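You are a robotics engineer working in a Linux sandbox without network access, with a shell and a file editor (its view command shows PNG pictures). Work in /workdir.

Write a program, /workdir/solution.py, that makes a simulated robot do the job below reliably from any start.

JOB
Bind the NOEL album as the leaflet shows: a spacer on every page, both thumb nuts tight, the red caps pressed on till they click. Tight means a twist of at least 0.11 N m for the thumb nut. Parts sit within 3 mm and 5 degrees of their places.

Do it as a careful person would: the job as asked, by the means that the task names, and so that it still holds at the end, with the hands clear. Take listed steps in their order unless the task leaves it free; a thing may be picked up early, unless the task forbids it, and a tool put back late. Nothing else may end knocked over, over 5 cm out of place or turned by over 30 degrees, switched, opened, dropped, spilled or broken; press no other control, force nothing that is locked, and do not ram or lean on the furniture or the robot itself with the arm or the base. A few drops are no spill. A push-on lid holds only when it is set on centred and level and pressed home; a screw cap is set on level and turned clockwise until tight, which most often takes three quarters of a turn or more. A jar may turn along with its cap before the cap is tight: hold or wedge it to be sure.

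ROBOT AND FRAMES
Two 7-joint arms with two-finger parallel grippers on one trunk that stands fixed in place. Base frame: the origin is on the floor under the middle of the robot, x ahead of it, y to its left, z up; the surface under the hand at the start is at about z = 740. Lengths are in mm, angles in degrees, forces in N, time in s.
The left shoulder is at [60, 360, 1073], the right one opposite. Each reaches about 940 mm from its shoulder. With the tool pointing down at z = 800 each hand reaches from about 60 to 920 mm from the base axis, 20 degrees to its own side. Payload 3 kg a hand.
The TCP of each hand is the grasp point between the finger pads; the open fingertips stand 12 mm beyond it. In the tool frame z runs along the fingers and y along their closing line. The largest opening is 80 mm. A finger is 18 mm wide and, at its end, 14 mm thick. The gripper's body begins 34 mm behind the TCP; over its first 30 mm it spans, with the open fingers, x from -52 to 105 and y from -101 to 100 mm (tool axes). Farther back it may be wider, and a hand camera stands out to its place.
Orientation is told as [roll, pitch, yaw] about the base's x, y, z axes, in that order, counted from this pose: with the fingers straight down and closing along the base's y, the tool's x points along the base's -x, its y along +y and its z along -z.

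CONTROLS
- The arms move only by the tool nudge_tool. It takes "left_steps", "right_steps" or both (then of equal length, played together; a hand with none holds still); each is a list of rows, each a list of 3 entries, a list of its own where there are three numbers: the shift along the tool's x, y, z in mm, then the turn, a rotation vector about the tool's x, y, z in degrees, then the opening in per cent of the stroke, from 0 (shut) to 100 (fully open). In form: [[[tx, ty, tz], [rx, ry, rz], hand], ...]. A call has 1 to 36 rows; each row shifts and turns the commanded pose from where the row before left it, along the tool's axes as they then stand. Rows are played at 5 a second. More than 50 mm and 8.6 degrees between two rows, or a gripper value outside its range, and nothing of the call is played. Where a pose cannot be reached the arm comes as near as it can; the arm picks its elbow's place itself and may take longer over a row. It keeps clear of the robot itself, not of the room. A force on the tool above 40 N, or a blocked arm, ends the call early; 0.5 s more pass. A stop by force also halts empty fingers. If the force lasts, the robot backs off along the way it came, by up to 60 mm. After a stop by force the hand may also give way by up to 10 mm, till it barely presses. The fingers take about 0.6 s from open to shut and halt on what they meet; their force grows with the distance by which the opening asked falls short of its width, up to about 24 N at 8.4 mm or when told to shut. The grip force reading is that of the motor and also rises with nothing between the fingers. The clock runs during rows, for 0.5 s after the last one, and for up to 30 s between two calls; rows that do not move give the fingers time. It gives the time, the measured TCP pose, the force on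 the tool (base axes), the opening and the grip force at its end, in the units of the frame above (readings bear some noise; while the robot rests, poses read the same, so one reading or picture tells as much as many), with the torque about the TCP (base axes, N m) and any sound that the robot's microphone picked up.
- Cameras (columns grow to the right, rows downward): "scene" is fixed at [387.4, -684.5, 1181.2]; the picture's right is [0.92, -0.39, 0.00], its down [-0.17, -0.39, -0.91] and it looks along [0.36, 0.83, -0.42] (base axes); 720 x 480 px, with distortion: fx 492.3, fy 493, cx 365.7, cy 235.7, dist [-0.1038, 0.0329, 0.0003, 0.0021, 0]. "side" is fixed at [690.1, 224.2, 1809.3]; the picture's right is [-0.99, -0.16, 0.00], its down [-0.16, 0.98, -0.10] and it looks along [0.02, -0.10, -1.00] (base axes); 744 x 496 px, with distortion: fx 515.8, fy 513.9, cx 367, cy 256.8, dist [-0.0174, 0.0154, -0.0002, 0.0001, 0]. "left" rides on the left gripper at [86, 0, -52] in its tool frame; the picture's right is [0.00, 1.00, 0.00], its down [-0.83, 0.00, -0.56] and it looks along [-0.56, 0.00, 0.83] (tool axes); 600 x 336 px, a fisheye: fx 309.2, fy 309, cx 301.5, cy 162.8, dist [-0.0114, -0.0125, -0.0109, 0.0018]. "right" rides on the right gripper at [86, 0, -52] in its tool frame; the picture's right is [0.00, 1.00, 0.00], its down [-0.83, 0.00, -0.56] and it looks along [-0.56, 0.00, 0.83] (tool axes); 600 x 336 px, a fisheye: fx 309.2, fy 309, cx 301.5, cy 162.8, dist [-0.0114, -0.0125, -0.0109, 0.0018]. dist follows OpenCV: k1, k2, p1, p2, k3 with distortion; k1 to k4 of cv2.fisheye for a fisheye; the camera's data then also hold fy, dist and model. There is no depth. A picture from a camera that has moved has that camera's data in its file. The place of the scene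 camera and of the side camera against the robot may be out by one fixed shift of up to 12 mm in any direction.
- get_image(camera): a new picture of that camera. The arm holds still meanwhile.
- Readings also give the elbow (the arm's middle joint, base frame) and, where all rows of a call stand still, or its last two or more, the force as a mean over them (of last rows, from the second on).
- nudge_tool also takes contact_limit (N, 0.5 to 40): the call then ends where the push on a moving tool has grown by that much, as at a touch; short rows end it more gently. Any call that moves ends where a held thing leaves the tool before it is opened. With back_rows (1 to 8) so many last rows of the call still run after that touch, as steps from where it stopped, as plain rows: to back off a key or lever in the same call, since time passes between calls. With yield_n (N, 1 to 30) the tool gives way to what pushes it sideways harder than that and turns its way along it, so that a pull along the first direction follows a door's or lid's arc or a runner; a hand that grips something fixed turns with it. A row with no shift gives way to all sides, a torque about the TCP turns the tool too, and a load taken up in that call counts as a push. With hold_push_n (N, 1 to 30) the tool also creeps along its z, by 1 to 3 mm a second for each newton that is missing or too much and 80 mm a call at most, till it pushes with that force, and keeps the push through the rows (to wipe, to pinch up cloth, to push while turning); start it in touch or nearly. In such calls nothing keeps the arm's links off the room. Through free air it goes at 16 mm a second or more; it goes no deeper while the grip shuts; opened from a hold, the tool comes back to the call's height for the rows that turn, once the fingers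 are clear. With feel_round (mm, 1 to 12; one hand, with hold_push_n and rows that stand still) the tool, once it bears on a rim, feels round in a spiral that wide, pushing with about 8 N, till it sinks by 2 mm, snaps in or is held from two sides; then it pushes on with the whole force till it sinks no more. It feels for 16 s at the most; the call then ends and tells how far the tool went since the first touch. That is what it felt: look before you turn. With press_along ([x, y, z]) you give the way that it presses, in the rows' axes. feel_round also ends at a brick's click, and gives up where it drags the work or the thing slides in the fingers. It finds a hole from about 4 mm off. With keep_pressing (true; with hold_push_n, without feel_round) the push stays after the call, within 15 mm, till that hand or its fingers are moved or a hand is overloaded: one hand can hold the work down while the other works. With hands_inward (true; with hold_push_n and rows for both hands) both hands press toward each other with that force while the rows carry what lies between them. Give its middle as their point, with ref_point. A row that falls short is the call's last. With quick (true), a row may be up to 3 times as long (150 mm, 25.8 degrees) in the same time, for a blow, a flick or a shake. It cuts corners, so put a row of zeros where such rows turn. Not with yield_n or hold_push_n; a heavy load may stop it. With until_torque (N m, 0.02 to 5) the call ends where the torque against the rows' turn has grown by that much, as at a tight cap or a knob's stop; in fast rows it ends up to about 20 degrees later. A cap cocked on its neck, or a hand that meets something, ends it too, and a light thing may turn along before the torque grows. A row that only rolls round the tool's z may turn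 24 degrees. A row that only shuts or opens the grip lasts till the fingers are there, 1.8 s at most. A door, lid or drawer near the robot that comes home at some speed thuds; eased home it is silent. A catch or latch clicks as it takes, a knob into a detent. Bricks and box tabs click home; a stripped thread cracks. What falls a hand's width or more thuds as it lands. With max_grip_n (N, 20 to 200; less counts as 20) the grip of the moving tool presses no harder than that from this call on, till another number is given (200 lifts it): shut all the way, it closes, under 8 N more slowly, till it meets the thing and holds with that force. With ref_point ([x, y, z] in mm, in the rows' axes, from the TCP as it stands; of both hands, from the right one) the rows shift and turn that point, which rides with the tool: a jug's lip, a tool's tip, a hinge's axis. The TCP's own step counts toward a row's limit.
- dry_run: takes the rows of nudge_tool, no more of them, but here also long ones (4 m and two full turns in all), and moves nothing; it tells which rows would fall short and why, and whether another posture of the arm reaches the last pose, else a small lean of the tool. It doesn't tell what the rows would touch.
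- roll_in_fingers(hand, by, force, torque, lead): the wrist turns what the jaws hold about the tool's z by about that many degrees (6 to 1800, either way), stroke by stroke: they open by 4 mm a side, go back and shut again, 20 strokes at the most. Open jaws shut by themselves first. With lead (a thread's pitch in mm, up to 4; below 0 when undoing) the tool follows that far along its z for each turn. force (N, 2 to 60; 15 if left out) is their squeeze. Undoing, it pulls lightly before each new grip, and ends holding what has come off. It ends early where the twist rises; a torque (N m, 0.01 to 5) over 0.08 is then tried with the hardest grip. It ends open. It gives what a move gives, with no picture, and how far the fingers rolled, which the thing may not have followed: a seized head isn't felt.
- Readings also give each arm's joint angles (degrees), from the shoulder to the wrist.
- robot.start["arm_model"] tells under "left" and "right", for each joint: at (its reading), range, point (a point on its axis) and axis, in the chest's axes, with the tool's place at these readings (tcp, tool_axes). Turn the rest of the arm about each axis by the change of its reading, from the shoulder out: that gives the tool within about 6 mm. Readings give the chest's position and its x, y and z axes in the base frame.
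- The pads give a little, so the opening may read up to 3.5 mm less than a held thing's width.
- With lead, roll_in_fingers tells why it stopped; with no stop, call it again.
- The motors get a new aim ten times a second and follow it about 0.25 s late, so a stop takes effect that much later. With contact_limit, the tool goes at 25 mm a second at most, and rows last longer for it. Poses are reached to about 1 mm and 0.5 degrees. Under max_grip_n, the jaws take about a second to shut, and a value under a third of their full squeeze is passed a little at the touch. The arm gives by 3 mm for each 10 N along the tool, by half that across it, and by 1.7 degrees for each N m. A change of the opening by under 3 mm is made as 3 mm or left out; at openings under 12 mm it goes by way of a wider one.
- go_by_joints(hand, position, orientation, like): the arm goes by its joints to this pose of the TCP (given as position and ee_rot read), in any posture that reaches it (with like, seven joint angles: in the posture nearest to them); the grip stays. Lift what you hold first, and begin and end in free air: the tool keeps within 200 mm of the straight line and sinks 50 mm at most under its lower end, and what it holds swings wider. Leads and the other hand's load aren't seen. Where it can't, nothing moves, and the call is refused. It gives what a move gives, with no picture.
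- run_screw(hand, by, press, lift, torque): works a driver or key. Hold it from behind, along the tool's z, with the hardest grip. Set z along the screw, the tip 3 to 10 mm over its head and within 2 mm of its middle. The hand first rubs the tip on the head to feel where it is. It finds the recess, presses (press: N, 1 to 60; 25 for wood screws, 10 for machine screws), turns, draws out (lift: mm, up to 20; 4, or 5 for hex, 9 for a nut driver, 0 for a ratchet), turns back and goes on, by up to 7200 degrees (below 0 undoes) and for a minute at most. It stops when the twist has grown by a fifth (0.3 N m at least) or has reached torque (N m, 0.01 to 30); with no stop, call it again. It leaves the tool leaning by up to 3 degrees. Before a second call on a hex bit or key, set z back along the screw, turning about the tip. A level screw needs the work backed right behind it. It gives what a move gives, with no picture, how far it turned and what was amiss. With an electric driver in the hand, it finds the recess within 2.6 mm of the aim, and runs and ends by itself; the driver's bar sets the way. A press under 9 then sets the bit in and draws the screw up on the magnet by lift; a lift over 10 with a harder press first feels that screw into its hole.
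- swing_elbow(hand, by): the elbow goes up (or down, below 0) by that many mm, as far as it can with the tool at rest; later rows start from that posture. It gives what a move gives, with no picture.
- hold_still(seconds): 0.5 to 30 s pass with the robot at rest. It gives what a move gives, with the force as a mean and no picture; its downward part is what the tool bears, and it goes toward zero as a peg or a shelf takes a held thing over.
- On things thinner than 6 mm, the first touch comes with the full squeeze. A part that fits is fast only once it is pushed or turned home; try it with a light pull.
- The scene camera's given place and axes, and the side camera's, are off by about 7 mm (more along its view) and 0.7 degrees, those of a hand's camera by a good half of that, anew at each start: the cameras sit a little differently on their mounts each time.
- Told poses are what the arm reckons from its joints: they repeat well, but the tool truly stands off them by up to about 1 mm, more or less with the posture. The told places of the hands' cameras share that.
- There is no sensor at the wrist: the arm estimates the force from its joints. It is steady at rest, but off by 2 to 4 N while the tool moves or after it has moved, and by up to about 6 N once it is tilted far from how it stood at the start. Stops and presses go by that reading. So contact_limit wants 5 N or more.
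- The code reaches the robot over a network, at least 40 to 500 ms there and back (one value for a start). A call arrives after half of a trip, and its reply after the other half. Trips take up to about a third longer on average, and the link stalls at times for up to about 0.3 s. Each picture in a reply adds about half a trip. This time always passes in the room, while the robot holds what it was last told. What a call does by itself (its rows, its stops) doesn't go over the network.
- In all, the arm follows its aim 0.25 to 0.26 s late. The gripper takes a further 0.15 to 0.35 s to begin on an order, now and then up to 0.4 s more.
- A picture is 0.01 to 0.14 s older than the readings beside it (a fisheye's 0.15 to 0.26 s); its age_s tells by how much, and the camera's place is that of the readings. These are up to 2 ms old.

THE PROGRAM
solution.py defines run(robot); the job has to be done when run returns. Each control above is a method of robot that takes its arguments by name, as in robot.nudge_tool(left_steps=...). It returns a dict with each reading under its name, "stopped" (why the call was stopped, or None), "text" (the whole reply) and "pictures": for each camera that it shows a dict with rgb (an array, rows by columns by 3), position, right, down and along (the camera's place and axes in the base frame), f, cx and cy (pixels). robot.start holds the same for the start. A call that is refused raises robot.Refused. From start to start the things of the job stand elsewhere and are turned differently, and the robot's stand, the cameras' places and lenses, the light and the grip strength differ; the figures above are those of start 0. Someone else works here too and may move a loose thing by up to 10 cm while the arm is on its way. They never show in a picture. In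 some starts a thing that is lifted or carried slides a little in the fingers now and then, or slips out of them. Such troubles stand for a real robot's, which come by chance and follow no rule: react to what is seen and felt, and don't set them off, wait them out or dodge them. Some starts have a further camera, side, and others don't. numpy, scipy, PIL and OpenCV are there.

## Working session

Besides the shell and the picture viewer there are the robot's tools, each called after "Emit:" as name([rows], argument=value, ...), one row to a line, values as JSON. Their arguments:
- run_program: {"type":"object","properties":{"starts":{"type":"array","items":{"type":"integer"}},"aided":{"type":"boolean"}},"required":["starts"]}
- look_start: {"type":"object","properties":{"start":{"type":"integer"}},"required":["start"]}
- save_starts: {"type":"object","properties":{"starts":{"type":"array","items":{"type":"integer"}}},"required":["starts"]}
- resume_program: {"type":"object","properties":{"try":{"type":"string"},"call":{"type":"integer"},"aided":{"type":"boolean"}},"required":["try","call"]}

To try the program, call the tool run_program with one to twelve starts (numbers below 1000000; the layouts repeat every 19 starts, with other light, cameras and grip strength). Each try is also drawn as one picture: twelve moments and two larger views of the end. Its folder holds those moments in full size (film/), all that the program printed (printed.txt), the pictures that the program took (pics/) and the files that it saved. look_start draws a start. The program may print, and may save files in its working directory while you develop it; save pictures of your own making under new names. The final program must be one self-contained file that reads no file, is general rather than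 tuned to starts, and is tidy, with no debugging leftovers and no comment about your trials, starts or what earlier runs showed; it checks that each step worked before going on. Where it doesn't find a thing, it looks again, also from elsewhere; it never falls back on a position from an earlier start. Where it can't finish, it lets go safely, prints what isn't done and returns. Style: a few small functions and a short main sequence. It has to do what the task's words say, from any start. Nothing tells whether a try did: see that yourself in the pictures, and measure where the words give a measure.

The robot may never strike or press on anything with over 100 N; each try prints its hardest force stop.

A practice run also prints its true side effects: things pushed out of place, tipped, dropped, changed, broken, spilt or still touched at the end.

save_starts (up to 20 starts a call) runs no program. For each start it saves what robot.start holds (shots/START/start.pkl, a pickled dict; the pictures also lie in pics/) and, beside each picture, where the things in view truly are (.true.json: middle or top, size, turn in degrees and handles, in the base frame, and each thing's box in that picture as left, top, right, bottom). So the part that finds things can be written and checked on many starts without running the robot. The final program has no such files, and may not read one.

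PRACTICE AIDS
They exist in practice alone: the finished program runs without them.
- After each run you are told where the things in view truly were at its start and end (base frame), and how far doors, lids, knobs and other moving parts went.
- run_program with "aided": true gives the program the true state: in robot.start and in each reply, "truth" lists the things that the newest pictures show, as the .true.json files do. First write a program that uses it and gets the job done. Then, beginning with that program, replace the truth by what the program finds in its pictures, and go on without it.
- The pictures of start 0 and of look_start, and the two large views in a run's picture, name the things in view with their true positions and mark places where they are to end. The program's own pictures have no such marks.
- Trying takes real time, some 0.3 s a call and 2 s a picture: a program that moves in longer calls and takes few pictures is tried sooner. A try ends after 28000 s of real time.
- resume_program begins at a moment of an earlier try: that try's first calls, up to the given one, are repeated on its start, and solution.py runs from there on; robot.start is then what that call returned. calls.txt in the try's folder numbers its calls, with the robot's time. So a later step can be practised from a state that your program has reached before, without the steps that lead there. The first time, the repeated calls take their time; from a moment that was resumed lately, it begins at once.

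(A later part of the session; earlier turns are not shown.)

```bash
cd /workdir && cat src/b_vision.py src/d_measure.py
```

```text
# ------------------------------------------------------------------ seeing

class View:
    """A picture of a hand camera, with the poses of that camera and of its tool."""

    def __init__(self, picture, camera, tool, width):
        self.lens = picture
        self.rgb = picture["rgb"].astype(np.float32)
        self.camera, self.tool, self.gradients = camera, tool, {}
        rows, columns = self.rgb.shape[:2]
        self.clear = np.zeros((rows, columns), np.uint8)
        cv2.circle(self.clear, (columns // 2, rows // 2), int(1.02 * picture["f"]), 1, -1)
        self.clear[:2] = self.clear[-2:] = self.clear[:, :2] = self.clear[:, -2:] = 0
        for side in (-1, 1):
            for xs, ys, zs in (((-10, 10), (-0.5, 15.5), (-9, 13)), ((-13, 13), (7, 29), (-45, -8))):
                self.hide(tool, xs, side * np.add(ys, width / 2), zs)

    def hide(self, pose, xs, ys, zs):
        """Leave out what a box covers."""
        points = list(itertools.product(np.linspace(*xs, 8), np.linspace(*ys, 4), zs))
        cv2.fillConvexPoly(self.clear, cv2.convexHull(self.project(carry(pose, points)).astype(np.int32)), 0)

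    def without(self, boxes):
        """A copy that leaves out what some boxes cover, each given as a pose and its extent."""
        view = copy.copy(self)
        view.clear = self.clear.copy()
        for pose, extent in boxes:
            view.hide(pose, *extent)
        return view

    def bend(self, angle):
        return angle * (1 + sum(k * angle ** (2 * i + 2) for i, k in enumerate(self.lens["dist"])))

    def project(self, points, camera=None):
        q = carry(inv(self.camera if camera is None else camera), points)
        r = np.hypot(q[..., 0], q[..., 1]) + 1e-9
        scale = self.bend(np.minimum(np.arctan2(r, q[..., 2]), 1.3)) / r
        return np.stack([self.lens["f"] * scale * q[..., 0] + self.lens["cx"],
                         self.lens["fy"] * scale * q[..., 1] + self.lens["cy"]], -1)

    def onto(self, pixels, height):
        """The points at a height that these pixels show."""
        xy = (np.asarray(pixels, float) - [self.lens["cx"], self.lens["cy"]]) / [self.lens["f"], self.lens["fy"]]
        bent = angle = norm(xy, axis=-1, keepdims=True) + 1e-9
        for _ in range(6):
            angle = angle * bent / self.bend(angle)
        rays = np.concatenate([xy / bent * np.sin(angle), np.cos(angle)], -1) @ self.camera[:3, :3].T
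        return self.camera[:3, 3] + rays * (height - self.camera[2, 3]) / rays[..., 2:]

    def sample(self, image, pixels, how=cv2.INTER_LINEAR):
        pixels = pixels.astype(np.float32)
        return cv2.remap(image, pixels[..., 0], pixels[..., 1], how)

    def sees(self, pixels):
        return self.sample(self.clear, np.atleast_3d(pixels.T).T, cv2.INTER_NEAREST).reshape(pixels.shape[:-1]) > 0

    def plan(self, pose, half, res):
        """The picture laid onto the xy plane of pose: image, where it is valid, and its points."""
        x, y = np.meshgrid(*[np.arange(-int(h / res), int(h / res) + 1) * res for h in half], indexing="ij")
        points = carry(pose, np.stack([x, y, 0 * x], -1))
        pixels = self.project(points)
        spread = res * self.lens["f"] / abs(self.camera[2, 3] - pose[2, 3])
        rgb = cv2.GaussianBlur(self.rgb, (0, 0), 0.35 * spread) if spread > 1.5 else self.rgb
        return self.sample(rgb, pixels), self.sees(pixels), points

    def eye(self, pose):
        return carry(inv(pose), self.camera[:3, 3])

    def contrast(self, blur):
        """Colour gradients along columns and rows, relative to the brightness nearby."""
        if blur not in self.gradients:
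            smooth = cv2.GaussianBlur(self.rgb, (0, 0), blur)
            level = cv2.GaussianBlur(self.rgb.mean(2), (0, 0), 5)[..., None] + 25
            self.gradients[blur] = [np.gradient(smooth, axis=axis) / level for axis in (1, 0)]
        return self.gradients[blur]


def edge_pixels(view, edges, pose):
    """Where edge points lie in the picture, and their normals there."""
    pixels = view.project(carry(pose, edges[:, :3]))
    along = view.project(carry(pose, edges[:, :3] + 0.1 * edges[:, 3:])) - pixels
    along /= norm(along, axis=1, keepdims=True) + 1e-9
    return pixels, along[:, ::-1] * [1, -1]


def edge_strength(view, contrast, pixels, normals):
    """The colour step across the normals, less a part of the step along them."""
    gu, gv = (view.sample(g, pixels) for g in contrast)
    nu, nv = normals[..., :1], normals[..., 1:]
    return np.maximum(norm(gu * nu + gv * nv, axis=-1) - 0.7 * norm(gu * nv - gv * nu, axis=-1), 0)


def search(view, model, pose, reach, count=5):
    """Of the poses within reach (six bounds, in the part's axes), those most backed by edges."""
    edges = model(view.eye(pose))
    pixels, normals = edge_pixels(view, edges, pose)
    near = view.sees(pixels)
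    if near.sum() < 12:
        return [pose]
    keep = np.flatnonzero(near)[::1 + near.sum() // 260]
    points, normals, contrast = edges[keep, :3], normals[keep], view.contrast(1.5)
    grain = 3.0 * norm(view.eye(pose)) / view.lens["f"]
    strides = [grain] * 3 + [np.degrees(grain / np.percentile(norm(points, axis=1), 70))] * 3
    axes = [np.linspace(-r, r, 2 * int(np.ceil(r / s)) + 1) for r, s in zip(reach, strides)]
    shifts, scores = np.array(list(itertools.product(*axes[:3]))), []
    for turn in itertools.product(*axes[3:]):
        pixels = view.project(carry(pose, carry(spin(*turn), points) + shifts[:, None]))
        strength = edge_strength(view, contrast, pixels, normals) * view.sees(pixels)
        scores.append((strength / (strength + 0.03)).mean(1))
    scores = np.array(scores).T.reshape([len(axis) for axis in axes])
    tops = np.argwhere(scores == ndimage.maximum_filter(scores, 3))
    tops = tops[np.argsort(-scores[tuple(tops.T)])[:count]]
    return [pose @ step([axis[i] for axis, i in zip(axes, top)]) for top in tops]


def refine(views, model, pose, doubt):
    """Pull a pose onto the edges nearby. Gives it with the share of the edges that agree."""
    start, offsets = pose, np.arange(-7, 7.1, 0.25)
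    contrasts = [view.contrast(0.9) for view in views]
    prior = np.diag(1 / np.square(doubt))
    for blur in (2.5, 1.8, 1.2, 0.8, 0.6):
        slopes, peaks = [], []
        for view, contrast in zip(views, contrasts):
            edges = model(view.eye(pose))
            edges = edges[view.sees(view.project(carry(pose, edges[:, :3])))]
            if len(edges) < 12:
                return start, 0.0
            pixels, normals = edge_pixels(view, edges, pose)
            moved = [view.project(carry(pose @ step(d), edges[:, :3])) - pixels for d in 0.01 * np.eye(6)]
            slopes.append(np.stack([(m * normals).sum(1) for m in moved], 1) / 0.01)
            s = edge_strength(view, contrast, pixels[:, None] + offsets[:, None] * normals[:, None], normals[:, None])
            s = ndimage.gaussian_filter1d(s, 1.5, axis=1)
            peaks.append((s == ndimage.maximum_filter1d(s, 7, axis=1)) * s ** 2 / (s ** 2 + 0.025 ** 2))
        slopes, peaks, change = np.vstack(slopes), np.vstack(peaks), np.zeros(6)
        for _ in range(8):
            pull = peaks * np.exp(-0.5 * ((offsets - (slopes @ change)[:, None]) / blur) ** 2)
            total = pull.sum(1)
            weight, target = total / (total + 0.25), pull @ offsets / (total + 1e-9)
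            change = np.linalg.solve(slopes.T @ (weight[:, None] * slopes) / 4 + prior,
                                     slopes.T @ (weight * target) / 4 - prior @ six_of(inv(start) @ pose))
        pose = pose @ step(change)
    agree = peaks * np.exp(-0.5 * (offsets - (slopes @ change)[:, None]) ** 2)
    return pose, float(agree.max(1).mean())


def fit(view, model, pose, reach, doubt):
    return max((refine([view], model, guess, doubt) for guess in search(view, model, pose, reach)),
               key=lambda result: result[1])


def blueness(image):
    return np.log((image[..., 2] + 8) / (image[..., 0] + 8))


def colour_gains(view, pose):
    """The gains that take a camera's colour cast off the board, which fills most of the plan round pose."""
    image, valid, _ = view.plan(pose, (110, 110), 2)
    colours = image[valid][np.argsort(blueness(image[valid]))]
    gains = BLUE / np.median(colours[len(colours) * 3 // 5:len(colours) * 4 // 5], 0)
    return gains / gains.mean()


def crossings(view, pose):
    """Points near pose where two lines of the board's grid cross; pose gives their direction."""
    res = 0.5
    image, valid, points = view.plan(pose, (110, 110), res)
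    grey = np.log(image.sum(2) + 10)
    across = -ndimage.gaussian_filter(grey, (1.6, 8), order=(2, 0))
    along = -ndimage.gaussian_filter(grey, (8, 1.6), order=(0, 2))
    bare = ndimage.minimum_filter(valid & (blueness(cv2.blur(image, (5, 5))) > 0.05), 25, mode="constant")
    both = np.minimum(across, along)
    found = []
    for i, j in np.argwhere((both == ndimage.maximum_filter(both, 31)) & (both > 0.003) & bare):
        peak = [(a - c) / (2 * (a - 2 * b + c) - 1e-9) for a, b, c in (across[i - 1:i + 2, j], along[i, j - 1:j + 2])]
        if max(np.abs(peak)) < 1.5:
            found.append(points[i, j] + pose[:3, :2] @ peak * res)
    return np.array(found).reshape(-1, 3)


def match(view, part, centre, yaws, count):
    """Rough poses of a flat part near centre, best first, with their likeness to its sketch."""
    res = 2.0 if part.photo or not part.holes else 1.5
    template = cv2.GaussianBlur(sketch(part, res, 7 if part.holes else 14), (0, 0), 0.7)
    image, valid, points = view.plan(frame(centre), (290, 290), res)
    image[~valid] = np.median(image[valid], 0) if valid.any() else 0
    size, middle = image.shape[0], (np.array(template.shape[:2]) - 1) / 2
    found = []
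    for yaw in yaws:
        turn = cv2.getRotationMatrix2D(((size - 1) / 2,) * 2, -yaw, 1)
        turned = cv2.warpAffine(image, turn, (size, size), borderMode=cv2.BORDER_REPLICATE)
        for flip in (0, 180):
            likeness = cv2.matchTemplate(turned, template[::-1, ::-1].copy() if flip else template, cv2.TM_CCOEFF_NORMED)
            for _ in range(count + 1):
                _, best, _, (j, i) = cv2.minMaxLoc(likeness)
                cv2.circle(likeness, (j, i), int(20 / res), -1, -1)
                x, y = (np.array([i, j]) + middle - (size - 1) / 2) * res
                found.append((best, frame(centre, yaw) @ shift(x, y) @ spin(z=flip)))
    kept = []
    for likeness, pose in sorted(found, key=lambda f: -f[0]):
        if all(norm(pose[:2, 3] - other[:2, 3]) > 22 for _, other in kept):
            kept.append((likeness, pose))
        if len(kept) == count:
            break
    return [(likeness, pose @ shift(-part.middle)) for likeness, pose in kept]


def tints(view, part, pose, rim=0.0):
    """The fine changes of colour on a flat part's face and a rim round it, at 0.5 mm a cell."""
    half = np.ptp(part.ends) / 2 - 2 + rim, part.half - 2 + rim
    image, valid, _ = view.plan(pose @ shift(part.middle), half, 0.5)
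    valid = ndimage.binary_erosion(valid, iterations=3, border_value=1)[..., None].astype(np.float32)
    tint = np.diff(np.log(image + 10), axis=2) * valid
    fine, broad = (ndimage.gaussian_filter(tint, (s, s, 0)) / (ndimage.gaussian_filter(valid, (s, s, 0)) + 1e-6) for s in (1.2, 6))
    return np.tanh((fine - broad) / 0.06) * valid


def trace(view, part, pose, reach, depth=0.0):
    """The pose within reach at which a flat part's pattern best matches the picture, and how well."""
    middle = shift(part.middle)
    stages = [(reach, [spin(z=turn) for turn in np.arange(-reach, reach + 1, 2) / 2]),
              (2 + depth, [shift(z=z) for z in np.arange(-depth, depth + 0.1, 0.25)]),
              (2, [spin(z=turn) for turn in np.linspace(-0.6, 0.6, 5)])]
    for rim, changes in stages:
        poses = [pose @ middle @ change @ inv(middle) for change in changes]
        scores = np.array([cv2.matchTemplate(tints(view, part, p, rim), part.pattern, cv2.TM_CCOEFF_NORMED) for p in poses])
        best = scores.max((1, 2)).argmax()
        peak = np.maximum(scores[best] - 0.9 * scores.max(), 0) + 1e-12
        pose = poses[best] @ shift(*np.array(ndimage.center_of_mass(peak)) / 2 - rim)
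    return pose, scores.max()


def roundness(image):
    """How much of a circle of edges, as wide as a nut or cap, lies round each cell of a plan at 1 mm a cell."""
    gx, gy = np.gradient(cv2.GaussianBlur(np.log(image + 15), (0, 0), 0.9), axis=(0, 1))
    arcs = []
    for x, y in ring((0, 0), 1, 0, 24)[:12, :2].tolist():
        strength = np.maximum(norm(gx * x + gy * y, axis=2) - norm(gy * x - gx * y, axis=2), 0)
        strength /= strength + 0.015
        arcs += [np.max([np.roll(strength, (round(r * x), round(r * y)), (0, 1)) for r in radii], 0)
                 for radii in ((6.5, 7.5, 8.5), (-6.5, -7.5, -8.5))]
    return cv2.GaussianBlur(np.mean(arcs, 0), (0, 0), 0.8)


# ------------------------------------------------------------------ close looks

def measure_flat(view, part, rough, bench):
    """The pose of a loose flat part in a close picture, or None if it is not about where the rough pose has it."""
    model = edges_of(part)
    pose, agreed = fit(view, model, rough, (6, 6, 0, 0, 0, 3), (5, 5, 2, 0.5, 0.5, 3))
    if agreed < 0.62 or part.fallen:
        guesses = [rough @ shift(z=z) @ spin(roll) for z in (-6, 0, 6) for roll in (-7, 0, 7)] + [bench.resting(part, pose)]
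        tilted = [fit(view, model, guess, (6, 6, 0, 0, 0, 3), (5, 5, 4, 5, 3, 3)) for guess in guesses]
        pose, agreed = max(tilted + [(pose, agreed)], key=lambda result: result[1])
    return pose if agreed > 0.5 else None


def end_on(hand, knob):
    """A tool pose from which the camera looks at one end of a lying nut or cap, if it can at the mouth."""
    toward = yaw_of(knob.pose @ spin(y=-90))
    poses = [frame(knob.centre + [0, 0, 38], toward + turn) @ DOWN for turn in (0, 25, -25, 180)]
    return hand.leaning(next(pose for pose in poses if abs(hand.twist(pose)) <= 156))


def hole_doubt(view, knob, pose):
    """How far the end that faces the camera disagrees with the pose: only the mouth has a dark hole."""
    eye = view.eye(pose)
    image, _, _ = view.plan(pose @ shift(z=knob.height * (eye[2] > 0)), (5, 5), 0.25)
    radius = norm(np.indices(image.shape[:2]) - 20, axis=0) / 4
    grey = image.sum(2)
    dark = np.clip((0.9 - np.percentile(grey[radius < 2.5], 20) / np.median(grey[radius > 3.8])) / 0.35, 0, 1)
    return abs(dark - (eye[2] < 0)) * min(1.0, 2 * abs(eye[2]) / norm(eye))


def measure_knob(view, knob, rough, bench):
    """The pose of a nut or cap in a close picture, or None if it is not about where the rough pose has it."""
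    model, centre, results = edges_of(knob), carry(rough, [0, 0, knob.height / 2]), []
    was = 90 * round(tilt_of(rough) / 90)
    body = np.vstack([ring((0, 0), knob.radius / 2, z * knob.height, 12)[:, :3] for z in (0.1, 0.3, 0.5, 0.7)])
    ground, floors = bench.ground(bench.knobs, 0), bench.floors(centre)
    for tilt, turns in ((0, [0]), (180, [0]), (90, range(0, 360, 20))):
        reach, doubt = ((0, 12, 12, 0, 0, 0), (0.7, 8, 8, 10, 0.1, 0.1)) if tilt == 90 else ((12, 12, 0, 0, 0, 0), (8, 8, 0.7, 0.1, 0.1, 0.1))
        for floor, turn in itertools.product(floors, turns):
            pose, agreed = fit(view, model, knob.posed((*centre[:2], floor), yaw_of(rough @ spin(y=-was)) + turn, tilt), reach, doubt)
            if abs(ground(ring(carry(pose, [0, 0, knob.height / 2]), 3, 0, 12)).max() - floor) < 2:
                colours = view.sample(view.rgb, view.project(carry(pose, body))[None])[0]
                flaws = 0.3 * hole_doubt(view, knob, pose) + 1.5 * knob.discord(colours) + 0.09 * (tilt == 90 != was)
                results.append((agreed - flaws, pose))
        if any(score > 0.6 for score, _ in results):
            break
    score, pose = max(results, key=lambda result: result[0], default=(0, None))
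    return pose if score > 0.44 else None


def measure_held(view, part, held, play):
    """The pose of a part in the fingers. A flat one may have swivelled in them, and shifted by some play."""
    if isinstance(part, Knob):
        return fit(view, edges_of(part), view.tool @ held, (2, 2, 0, 0, 0, 0), (2, 2, 0.02, 0.1, 0.1, 0.1))
    pivot = shift(inv(held)[0, 3])
    model = lambda eye: edges_of(part)(carry(pivot, eye)) - np.r_[pivot[:3, 3], 0, 0, 0]
    pose, agreed = fit(view, model, view.tool @ held @ pivot, (play, play / 2, 1.5, 0, 6, 0),
                       np.add((play, play / 5, 1.5, 1, 4, play / 3), 0.03))
    return pose @ inv(pivot), agreed


def measure_pinned(views, knob, seat):
    """Where a nut or cap stands on its pin, from the lines of sight to its top; None if it is not there."""
    top, sighted = np.array([0, 0, 0.85 * knob.height]), False
    weights, total = np.diag([1.0, 1.0, 0.0]), np.zeros(3)
    for view in views:
        pose, agreed = fit(view, edges_of(knob), seat @ shift(z=2.5), (1.5, 1.5, 3, 0, 0, 0), (1.5, 1.5, 2, 0.1, 0.1, 0.1))
        if agreed > 0.42:
            point = carry(inv(seat) @ pose, top)
            ray = (point - view.eye(seat)) / norm(point - view.eye(seat))
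            across = 25 * (np.eye(3) - np.outer(ray, ray))
            weights, total, sighted = weights + across, total + across @ point, True
    return seat @ shift(*np.linalg.solve(weights, total) - top) if sighted else None


def measure_seated(view, part):
    """The pose of a flat part that should lie in its seat, but may hang higher on the pins."""
    if part.pattern is not None:
        return trace(view, part, part.pose @ shift(z=2), 6, 5)
    return fit(view, edges_of(part), part.pose @ shift(z=7), (1.5, 1.5, 10, 0, 0, 0), (1.5, 1.5, 3, 0.5, 2, 0.7))
```

```bash
cd /workdir && cat src/c_hand.py src/d_bench.py
```

```text
# ------------------------------------------------------------------ the hands

ARM, WRIST, OFFSET = 719.4, 207.0, 88.0  # shoulder to wrist; wrist to TCP along and across the tool
FINGER = 12.0                            # the fingertips stand this far beyond the TCP
CAMERA = (86.2, 0, -51.6)                # the camera's place on the tool


class Hand:
    """One arm with its gripper and its camera."""

    def __init__(self, robot, name):
        self.robot, self.name = robot, name
        self.side = 1 if name == "left" else -1
        self.shoulder = np.add(robot.start["chest position"], robot.start["arm_model"][name]["point"][0])
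        self.mount, self.gains, self.rise, self.bias = np.eye(4), np.ones(3), 0.0, np.zeros(3)
        self.opening, self.parked, self.clicks = 80.0, False, 0
        self.read(robot.start)

    def read(self, reply):
        self.reply = reply
        pose = shift(*reply[self.name + "_position"])
        pose[:3, :3] = Rotation.from_euler("xyz", reply[self.name + "_ee_rot"], degrees=True).as_matrix()
        self.pose = shift(*self.bias + [0, 0, self.rise]) @ pose @ DOWN
        self.width = reply[self.name + "_width"]
        self.force = np.array(reply[self.name + "_force"])
        self.clicks += any(sound in reply["text"] for sound in ("snap", "click"))
        return reply["stopped"]

    def view(self, picture):
        camera = shift(*picture["position"])
        camera[:3, :3] = Rotation.from_matrix(np.c_[picture["right"], picture["down"], picture["along"]]).as_matrix()
        picture = {**picture, "rgb": np.minimum(picture["rgb"] * self.gains, 255).astype(np.uint8)}
        return View(picture, shift(z=self.rise) @ camera @ self.mount, self.pose, self.width)

    def look(self):
        """Take a picture, and bring the tool's reading into line with the camera's."""
        picture = self.robot.get_image(camera=self.name)["pictures"][self.name]
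        miss = np.add(picture["position"], [0, 0, self.rise]) - carry(self.pose, CAMERA)
        self.bias, self.pose = self.bias + miss, shift(*miss) @ self.pose
        return self.view(picture)

    def heading(self, point):
        """The direction from the shoulder to a point."""
        return np.degrees(np.arctan2(point[1] - self.shoulder[1], point[0] - self.shoulder[0]))

    def twist(self, pose):
        """How far the last joint stands from the middle of its range, which is 164 either way."""
        return wrap(lean_and_yaw(pose @ DOWN)[1] - self.heading(pose[:3, 3]) + 45 * self.side)

    def slack(self, pose):
        """By how much the arm is longer than this pose needs."""
        to_shoulder = self.shoulder + [0, 0, self.rise] - carry(pose, [0, 0, -WRIST])
        along = to_shoulder @ pose[:3, 2]
        return ARM - np.hypot(along, np.sqrt(to_shoulder @ to_shoulder - along ** 2) - OFFSET)

    def can(self, pose, leeway=0.0):
        return self.slack(pose) >= 6 - 2 * leeway and abs(self.twist(pose)) <= 156 + 4 * leeway

    def leaning(self, pose, pivot=None, most=12.0):
        """The pose, leant about the pivot toward the shoulder as far as the arm's length asks."""
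        pivot = pose[:3, 3] if pivot is None else pivot
        axis = carry(spin(z=self.heading(pivot)), [0, -1, 0])
        for angle in np.arange(0, most + 0.1, 0.25):
            leant = about(pivot, spin(*axis * angle)) @ pose
            if self.slack(leant) >= 6:
                break
        return leant

    def path(self, start, goal, pace):
        """Poses on a straight line, turning the way that the wrist allows."""
        (lean0, yaw0), (lean1, _) = lean_and_yaw(start @ DOWN), lean_and_yaw(goal @ DOWN)
        turn = (self.twist(goal) + self.heading(goal[:3, 3])) - (self.twist(start) + self.heading(start[:3, 3]))
        way = goal[:3, 3] - start[:3, 3]
        count = int(np.ceil(max(norm(way) / pace, np.hypot(turn, norm(lean1 - lean0)) / 7.5, 1e-6)))
        shares = np.arange(1, count + 1) / count
        if count > 2:
            shares = np.r_[0.4 / count, shares[:-1], 1 - 0.4 / count, 1]
        return [shift(*start[:3, 3] + s * way) @ spin(*lean0 + s * (lean1 - lean0)) @ spin(z=yaw0 + s * turn) @ DOWN
                for s in shares]

    def play(self, poses, **options):
        """Run through the poses. Gives the reason if that ended early."""
        poses = [self.pose] + list(poses)
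        sixes = [six_of(inv(a) @ b).round(3).tolist() for a, b in zip(poses, poses[1:])]
        rows = [[six[:3], six[3:], self.opening / 0.8] for six in sixes]
        for i in range(0, len(rows), 36):
            if self.read(self.robot.nudge_tool(**{self.name + "_steps": rows[i:i + 36]}, **options)):
                break
        return self.reply["stopped"]

    def move(self, *goals, pace=40.0, rest=0):
        poses = [self.pose]
        for goal in goals:
            poses += self.path(poses[-1], goal, pace)
        if self.play(poses[1:] + poses[-1:] * rest):
            raise Trouble(self.reply["stopped"])
        if norm(self.pose[:3, 3] - poses[-1][:3, 3]) > 8:
            raise Trouble(f"the {self.name} hand fell short of its goal")

    def feel(self, goal, limit=8.0, pace=4.0, rest=2):
        """Move slowly toward the goal. Tells whether something was touched on the way."""
        poses = self.path(self.pose, goal, pace)
        return bool(self.play(poses + poses[-1:] * rest, contact_limit=limit))

    def lift(self, height, pace=12.0):
        self.move(shift(z=height) @ self.pose, pace=pace, rest=2)

    def travel(self, goal, height):
        """Go to the goal by way of a height, and come to rest there."""
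        way = [shift(z=height - pose[2, 3]) @ pose for pose in (self.pose, goal) if pose[2, 3] < height - 1]
        self.move(*way, goal, rest=2)

    def settle(self, point, target, within=0.4):
        """Shift until a point that rides with the tool stands at the target."""
        for _ in range(4):
            miss = target - carry(self.pose, point)
            if norm(miss[:2]) < within and abs(miss[2]) < 2 * within:
                break
            self.move(shift(*miss) @ self.pose, rest=1)

    def grip(self, opening):
        self.opening = float(np.clip(opening, 0, 80))
        self.play([self.pose])

    def holds(self, part):
        return -4 < self.width - part.width < 2

    def bearing(self, depth):
        """The shift with which the tool bears straight down; under load the arm also gives outward."""
        return shift(*depth * carry(spin(z=self.heading(self.pose[:3, 3])), [-0.5, 0, -1]))

    def push(self, force):
        """Press straight down until something clicks or the force is reached, and ease off again."""
        start, clicks, asked = self.pose[:3, 3], self.clicks, np.zeros(3)
        for _ in range(18):
            change = shift(*(start - self.pose[:3, 3]) * [0.5, 0.5, 0]) @ self.bearing(2)
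            asked += change[:3, 3]
            if self.play([change @ self.pose] * 3):
                raise Trouble(self.reply["stopped"])
            if self.clicks > clicks or self.force[2] > force:
                break
        strain = asked + (start - self.pose[:3, 3]) * [0, 0, 1]
        self.play([shift(*-share * strain) @ self.pose for share in (0.25, 0.5, 0.75, 1, 1)])

    def screw(self, axis, angle, load, **options):
        """Turn clockwise down a thread, bearing on it by a depth. Tells whether the turn ended early."""
        if load:
            self.play([self.bearing(load) @ self.pose] * 3)
        return self.play([axis @ shift(z=-LEAD * a / 360) @ spin(z=-a) @ inv(axis) @ self.pose
                          for a in np.arange(7.5, angle + 1, 7.5)], **options)

    def park(self):
        if not self.parked:
            self.travel(frame((560, 420 * self.side, 900), -30 * self.side) @ DOWN, 850)
        self.parked = True


@functools.cache
def underside(width, opening):
    """Points of the hand that face the table, for the fingers' sweep from an opening to a width."""
    def patch(xs, ys, z, spacing):
        return list(itertools.product(*[np.linspace(*r, int(np.ptp(r) / spacing) + 2) for r in (xs, ys)], [z]))

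    points = patch((-9, 9), (width / 2, opening / 2 + 14), FINGER, 3) + patch((-13, 13), (width / 2 + 7, opening / 2 + 29), -8, 5)
    points += patch((-30, 30), (0, 100), -34, 7) + patch((-52, -30), (0, 40), -41, 7)
    points += patch((30, 93), (0, 30), -45, 7) + patch((110, 110), (0, 30), -69, 7)
    return np.vstack([points, np.multiply(points, [1, -1, 1])])


def find_board(views):
    """The middle of the blue board, turned along its length."""
    votes = 0
    for view in views:
        image, valid, points = view.plan(frame((750, 0, BOARD_TOP)), (400, 800), 4)
        blue = blueness(cv2.blur(image, (3, 3)))
        limit = np.mean(np.percentile(blue[valid], [50, 95]))
        votes = votes + valid * np.where(blue > limit, 1.0, -0.6) / (norm(points - view.camera[:3, 3], axis=2) / 400) ** 2
    best = []
    for yaw in range(-135, -44, 3):
        shape = cv2.boxPoints(((120, 120), (BOARD_SIZE[1] / 4, BOARD_SIZE[0] / 4), -yaw))
        kernel = cv2.fillConvexPoly(np.zeros((241, 241), np.float32), shape.astype(np.int32), 1)
        score = cv2.filter2D(np.clip(votes, -1, 1).astype(np.float32), -1, kernel, borderType=cv2.BORDER_CONSTANT)
        best.append((score.max(), tuple(points.reshape(-1, 3)[score.argmax()]), yaw))
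    return frame(*max(best)[1:])


def calibrate(hand, spot):
    """Find the camera's true seat on the hand, and the board's height, from the grid around spot."""
    sightings, lattice, guess = [], spot, np.zeros(12)

    def misses(x):
        return np.concatenate([(view.project(carry(lattice @ step(x[6:]), nodes), view.camera @ step(x[:6])) - pixels).ravel()
                               for view, nodes, pixels in sightings] + [x * [0.1, 0.1, 0.1, 1, 1, 1, 0, 0, 0.02, 3, 3, 0]])

    for turn, pitch in ((0, 0), (45, 25), (90, 0), (135, -10), (170, 25)):
        goal = frame(spot[:3, 3] + [0, 0, 85], hand.heading(spot[:3, 3]) - hand.side * turn) @ spin(y=pitch) @ DOWN
        hand.travel(goal, 830)
        if not sightings:
            hand.gains = hand.gains * colour_gains(hand.look(), spot)
        told = hand.look()
        view = View(told.lens, told.camera @ step(guess[:6]), told.tool, hand.width)
        points = crossings(view, lattice @ step(guess[6:]))
        if len(points) < 8:
            continue
        if not sightings:
            lattice = first_lattice(view, points, lattice)
        pixels = view.project(points)
        local = carry(inv(lattice @ step(guess[6:])), view.onto(pixels, (lattice @ step(guess[6:]))[2, 3]))
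        phase = np.angle(np.exp(2j * np.pi * local / GRID).mean(0)) * GRID / (2 * np.pi)
        sightings.append((told, np.round((local - phase) / GRID) * GRID * [1, 1, 0], pixels))
        result = optimize.least_squares(misses, guess, loss="cauchy", f_scale=0.7)
        guess = result.x
    if len(sightings) < 4 or np.median(np.abs(result.fun)) > 0.6:
        raise Trouble(f"the {hand.name} camera could not be calibrated")
    hand.mount = hand.mount @ step(guess[:6])
    hand.rise += BOARD_TOP - (lattice @ step(guess[6:]))[2, 3]
    hand.read(hand.reply)
    return yaw_of(lattice @ step(guess[6:]))


def first_lattice(view, points, rough):
    """The grid's height, direction and one of its crossings, from the steps between crossings."""
    steps = (points[:, None] - points)[..., :2].reshape(-1, 2)
    steps = steps[np.abs(norm(steps, axis=1) / GRID - 1) < 0.22]
    if len(steps) < 8:
        raise Trouble("the board's grid is not in view")
    eye = view.camera[:3, 3]
    points = eye + (points - eye) * GRID / np.median(norm(steps, axis=1))
    yaw = yaw_of(rough) + np.median(wrap(4 * (np.degrees(np.arctan2(steps[:, 1], steps[:, 0])) - yaw_of(rough)))) / 4
    pose = frame(points.mean(0), yaw)
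    phase = np.angle(np.exp(2j * np.pi * carry(inv(pose), points) / GRID).mean(0))
    return pose @ shift(*phase[:2] * GRID / (2 * np.pi))



# ------------------------------------------------------------------ the bench

def box_corners(pose, box, margin):
    x0, x1, y0, y1, top = box
    return carry(pose, [(x0 - margin, y0 - margin, top), (x1 + margin, y0 - margin, top),
                        (x1 + margin, y1 + margin, top), (x0 - margin, y1 + margin, top)])


def covers_of(part, margin):
    """Level polygons that cover a part from above."""
    if isinstance(part, Flat):
        return [box_corners(part.pose, box, margin) for box in part.boxes()]
    radius = part.radius if part.upright else np.hypot(part.radius, part.height / 2)
    top = part.centre[2] + (part.height / 2 if part.upright else part.radius)
    return [ring(part.centre, radius + margin, top, 16)[:, :3]]


def relief(polygons):
    """A function that tells the height of the highest polygon, or of the table, at any points."""
    heights, corner = np.full((900, 2000), TABLE_TOP, np.float32), np.array([300, -1000])
    for polygon in sorted(polygons, key=lambda p: p[:, 2].max()):
        cells = np.round(16 * (polygon[:, :2] - corner))[:, ::-1].astype(np.int32)
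        cv2.fillConvexPoly(heights, cells, polygon[:, 2].max(), shift=4)

    def height(points):
        cells = np.clip(np.round(points[..., :2] - corner).astype(int), 0, np.subtract(heights.shape, 1))
        return heights[cells[..., 0], cells[..., 1]]
    return height


def zone(parts, margin):
    """A function that tells which points lie on or beside any of the parts."""
    height = relief([polygon for part in parts for polygon in covers_of(part, margin)])
    return lambda points: height(points) > TABLE_TOP


class Bench:
    """What is known about the things on the table."""

    def __init__(self, pose):
        self.board = Flat("board", (-420, 420), 150, 6, BLUE, corner=0.1, holes=(), pose=pose)
        self.back, self.pages, self.spacers, self.cover, self.label = make_kit()
        self.flats = [self.back, *self.pages, self.cover, *self.spacers, self.label]
        self.nuts = [Knob("thumb nut", 8.5, 12, ((0, 0.14), (0.05, 0.32))) for _ in range(2)]
        self.caps = [Knob("cap", 7, 9, ((0.65, 3), (0.65, 3))) for _ in range(2)]
        self.knobs = self.nuts + self.caps
        self.bound, self.rests, self.row = [self.back], [], []
        self.bumps = []  # where the fingers met something

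    def known(self, without=()):
        return [part for part in self.flats + self.knobs + self.rests if part.pose is not None and part not in without]

    def ground(self, without=(), margin=1.5):
        """The relief of the bench. A loose spacer stands out more, lest it be gripped with a page that lies on it."""
        polygons = covers_of(self.board, 2 * margin)
        for part in self.bumps + self.known(without):
            guard = 3 if margin and part in self.spacers and part not in self.bound else 0
            polygons += [polygon + [0, 0, guard] for polygon in covers_of(part, margin)]
        return relief(polygons)

    def inside(self, points):
        """How far points lie within the board's edge."""
        return (np.divide(BOARD_SIZE, 2) - np.abs(carry(inv(self.board.pose), points)[..., :2])).min(-1)

    def floors(self, point):
        """The heights at which a nut or cap near a point may stand."""
        ground = self.ground(self.knobs, 0)
        heights, counts = np.unique(ground(np.vstack([ring(point, radius, 0, 12) for radius in (3, 6, 9, 12)])).round(), return_counts=True)
        return heights[counts > 5]

    def note_rests(self):
        """The board has pegs, and rests that stay behind when the flat parts are taken."""
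        self.rests = [Flat("peg", (-2, 2), 2, 4, BLUE, pose=self.board.pose @ shift(x, y, 4)) for x, y in PEGS]
        for part in self.flats[1:]:
            if part.pose is not None and part.pose[2, 3] > BOARD_TOP + REST:
                middle, length = frame((*part.centre[:2], BOARD_TOP + REST), yaw_of(part.pose)), np.ptp(part.ends)
                if length > 90:
                    self.rests += [Flat("rest", (-4, 4), 20, REST, BLUE, pose=middle @ shift(3.5 + way * length)) for way in (-0.316, 0.316)]
                else:
                    x, y = (6, 13) if part in self.spacers else (20, 6)
                    self.rests.append(Flat("rest", (-x, x), y, REST, BLUE, pose=middle))
                    self.row += self.rests[-1:] * (part in self.spacers)

    def note_bump(self, tool, opening):
        """Something stands under one of the fingertips."""
        for side in (-1, 1):
            self.bumps.append(Flat("bump", (-6, 6), 5, 1, DARK, pose=tool @ shift(0, side * (opening / 2 + 7), FINGER)))

    def resting(self, part, pose):
        """The pose that a flat part takes when it falls straight down from a pose."""
        middle = levelled(pose @ shift(part.middle))
        local = np.array(list(itertools.product(np.arange(*part.ends, 2.0) - part.middle, np.arange(1 - part.half, part.half, 2.0))))
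        heights = self.ground([part], 0)(carry(middle, np.c_[local, 0 * local[:, 0]]))
        z, along, across = optimize.linprog([1, 0, 0], -np.c_[np.ones(len(local)), local], -heights, bounds=[(0, None)] + [(-0.5, 0.5)] * 2).x
        tilt = spin(*np.degrees(np.arctan([across, -along])))
        return frame((*middle[:2, 3], z), yaw_of(pose)) @ tilt @ shift(-part.middle, 0, part.thick)

    def fit_flat(self, view, part, rough):
        """Refine a rough pose from above, trying also how the part would lie on what is there."""
        pose, agreed = fit(view, edges_of(part), rough, (4, 4, 0, 0, 0, 3), (4, 4, 3, 0.3, 0.3, 3))
        results = [(levelled(pose), agreed)]
        if self.rests:
            pixel = view.project(carry(rough, [part.middle, 0, 0]))
            for _ in range(2):
                rough = self.resting(part, rough)
                centre = carry(rough, [part.middle, 0, 0])
                rough = shift(*view.onto(pixel, centre[2]) - centre) @ rough
            results.append(fit(view, edges_of(part), rough, (9, 5, 0, 0, 0, 3), (5, 5, 3, 3, 2, 3)))
        return max(results, key=lambda result: result[1])

    def find_flats(self, views, wanted, yaws=range(0, 180, 5)):
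        """Give the wanted flat parts their poses from pictures taken from above."""
        found = []
        for part, view in itertools.product({part.name: part for part in wanted}.values(), views):
            count = 2 + sum(part.name == other.name for other in self.flats)
            centre = view.onto([view.lens["cx"], view.lens["cy"]], BOARD_TOP + part.thick + REST * (part is not self.back))
            for likeness, rough in match(view, part, centre, yaws, count):
                if likeness > 0.35 and self.near(carry(rough, [part.middle, 0, 0])):
                    pose, agreed = self.fit_flat(view, part, rough)
                    found.append((likeness + agreed - norm(view.eye(pose @ shift(part.middle))[:2]) / 1500, part.name, pose))
        for score, name, pose in sorted(found, key=lambda f: -f[0]):
            part = next((part for part in wanted if part.name == name and part.pose is None), None)
            if part and score > 0.85 and not self.taken(part, pose):
                part.pose = pose

    def near(self, point):
        """Whether a point lies on the board or on the table beside it, short of the leaflet."""
        x, y, _ = carry(inv(self.board.pose), point)
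        return abs(x) < self.board.ends[1] + 110 and -self.board.half - 45 < y < self.board.half + 12

    def taken(self, part, pose):
        """Whether a known part lies at that pose. One that fell may lie on others."""
        others = self.known(self.knobs + self.rests)
        if part.fallen:
            return any(norm((other.pose - pose)[:2, 3]) < 12 for other in others if part in self.spacers)
        middle_line = carry(pose, [(x, 0, 0) for x in np.linspace(part.ends[0] + 6, part.ends[1] - 6, 12)])
        return zone(others, 0)(middle_line).mean() > 0.3

    def knob_spots(self, views, knob):
        """Where pictures from above suggest that a nut or cap stands, likeliest first, with the likelihood."""
        found, disc = [], np.argwhere(norm(np.indices((11, 11)) - 5, axis=0) < 5.5) - 5
        ground, taken = self.ground(self.knobs, 0), zone([other for other in self.knobs if other.pose is not None], 6)
        for view in views:
            image, valid, points = view.plan(frame(view.onto([view.lens["cx"], view.lens["cy"]], BOARD_TOP + 8)), (260, 300), 1.0)
            bare = view.without((part.pose, part.extent) for part in self.known())
            score = roundness(image) * ndimage.minimum_filter(valid, 13, mode="constant")
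            for cell in np.argwhere((score == ndimage.maximum_filter(score, 13)) & (score > 0.35)):
                point = points[tuple(cell)]
                pixel = view.project(point[None])
                for _ in range(2):
                    point = view.onto(pixel[0], ground(point) + 8)
                slant = norm(point[:2] - view.camera[:2, 3]) / (view.camera[2, 3] - point[2])
                doubt = 1.5 * knob.discord(image[tuple((cell + disc).T)]) + 0.1 * slant ** 2 + 0.3 * (not bare.sees(pixel)[0])
                if self.near(point) and not taken(point):
                    found.append((score[tuple(cell)] - doubt, point - [0, 0, 8]))
        spots = []
        for likelihood, point in sorted(found, key=lambda f: -f[0]):
            if all(norm(point[:2] - other[:2]) > 13 for _, other in spots):
                spots.append((likelihood, point))
        return spots

    def move_album(self, motion):
        for part in self.bound:
            part.pose = motion @ part.pose

    def move_board(self, pose):
        """Note that the board has slid, and the loose things on it too."""
        motion = frame((*pose[:2, 3], BOARD_TOP), yaw_of(pose)) @ inv(self.board.pose)
        for part in [part for part in self.known(self.bound) if self.inside(part.centre) > 0] + [self.board]:
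            part.pose = motion @ part.pose

    def busy(self, without):
        """A function that tells which points the fingers or a flat part may yet need."""
        loose = [part for part in self.flats if part.pose is not None and part not in self.bound + without]
        beside, lane = zone(loose + [self.back], 34), zone(self.row, 56 if set(loose) & set(self.pages) else 0)
        return lambda points: beside(points) | lane(points)

    def free_spots(self, part):
        """Points of the board with room for the fingers all round, those in easy reach of both hands first."""
        points = carry(self.board.pose, [(x, y, 0) for x in range(-390, 391, 15) for y in range(-120, 121, 15)])
        points = points[~zone(self.known([part]), 26)(points) & ~self.busy([part])(points)]
        return sorted(points, key=lambda point: point[0] + 0.7 * abs(point[1]))
```

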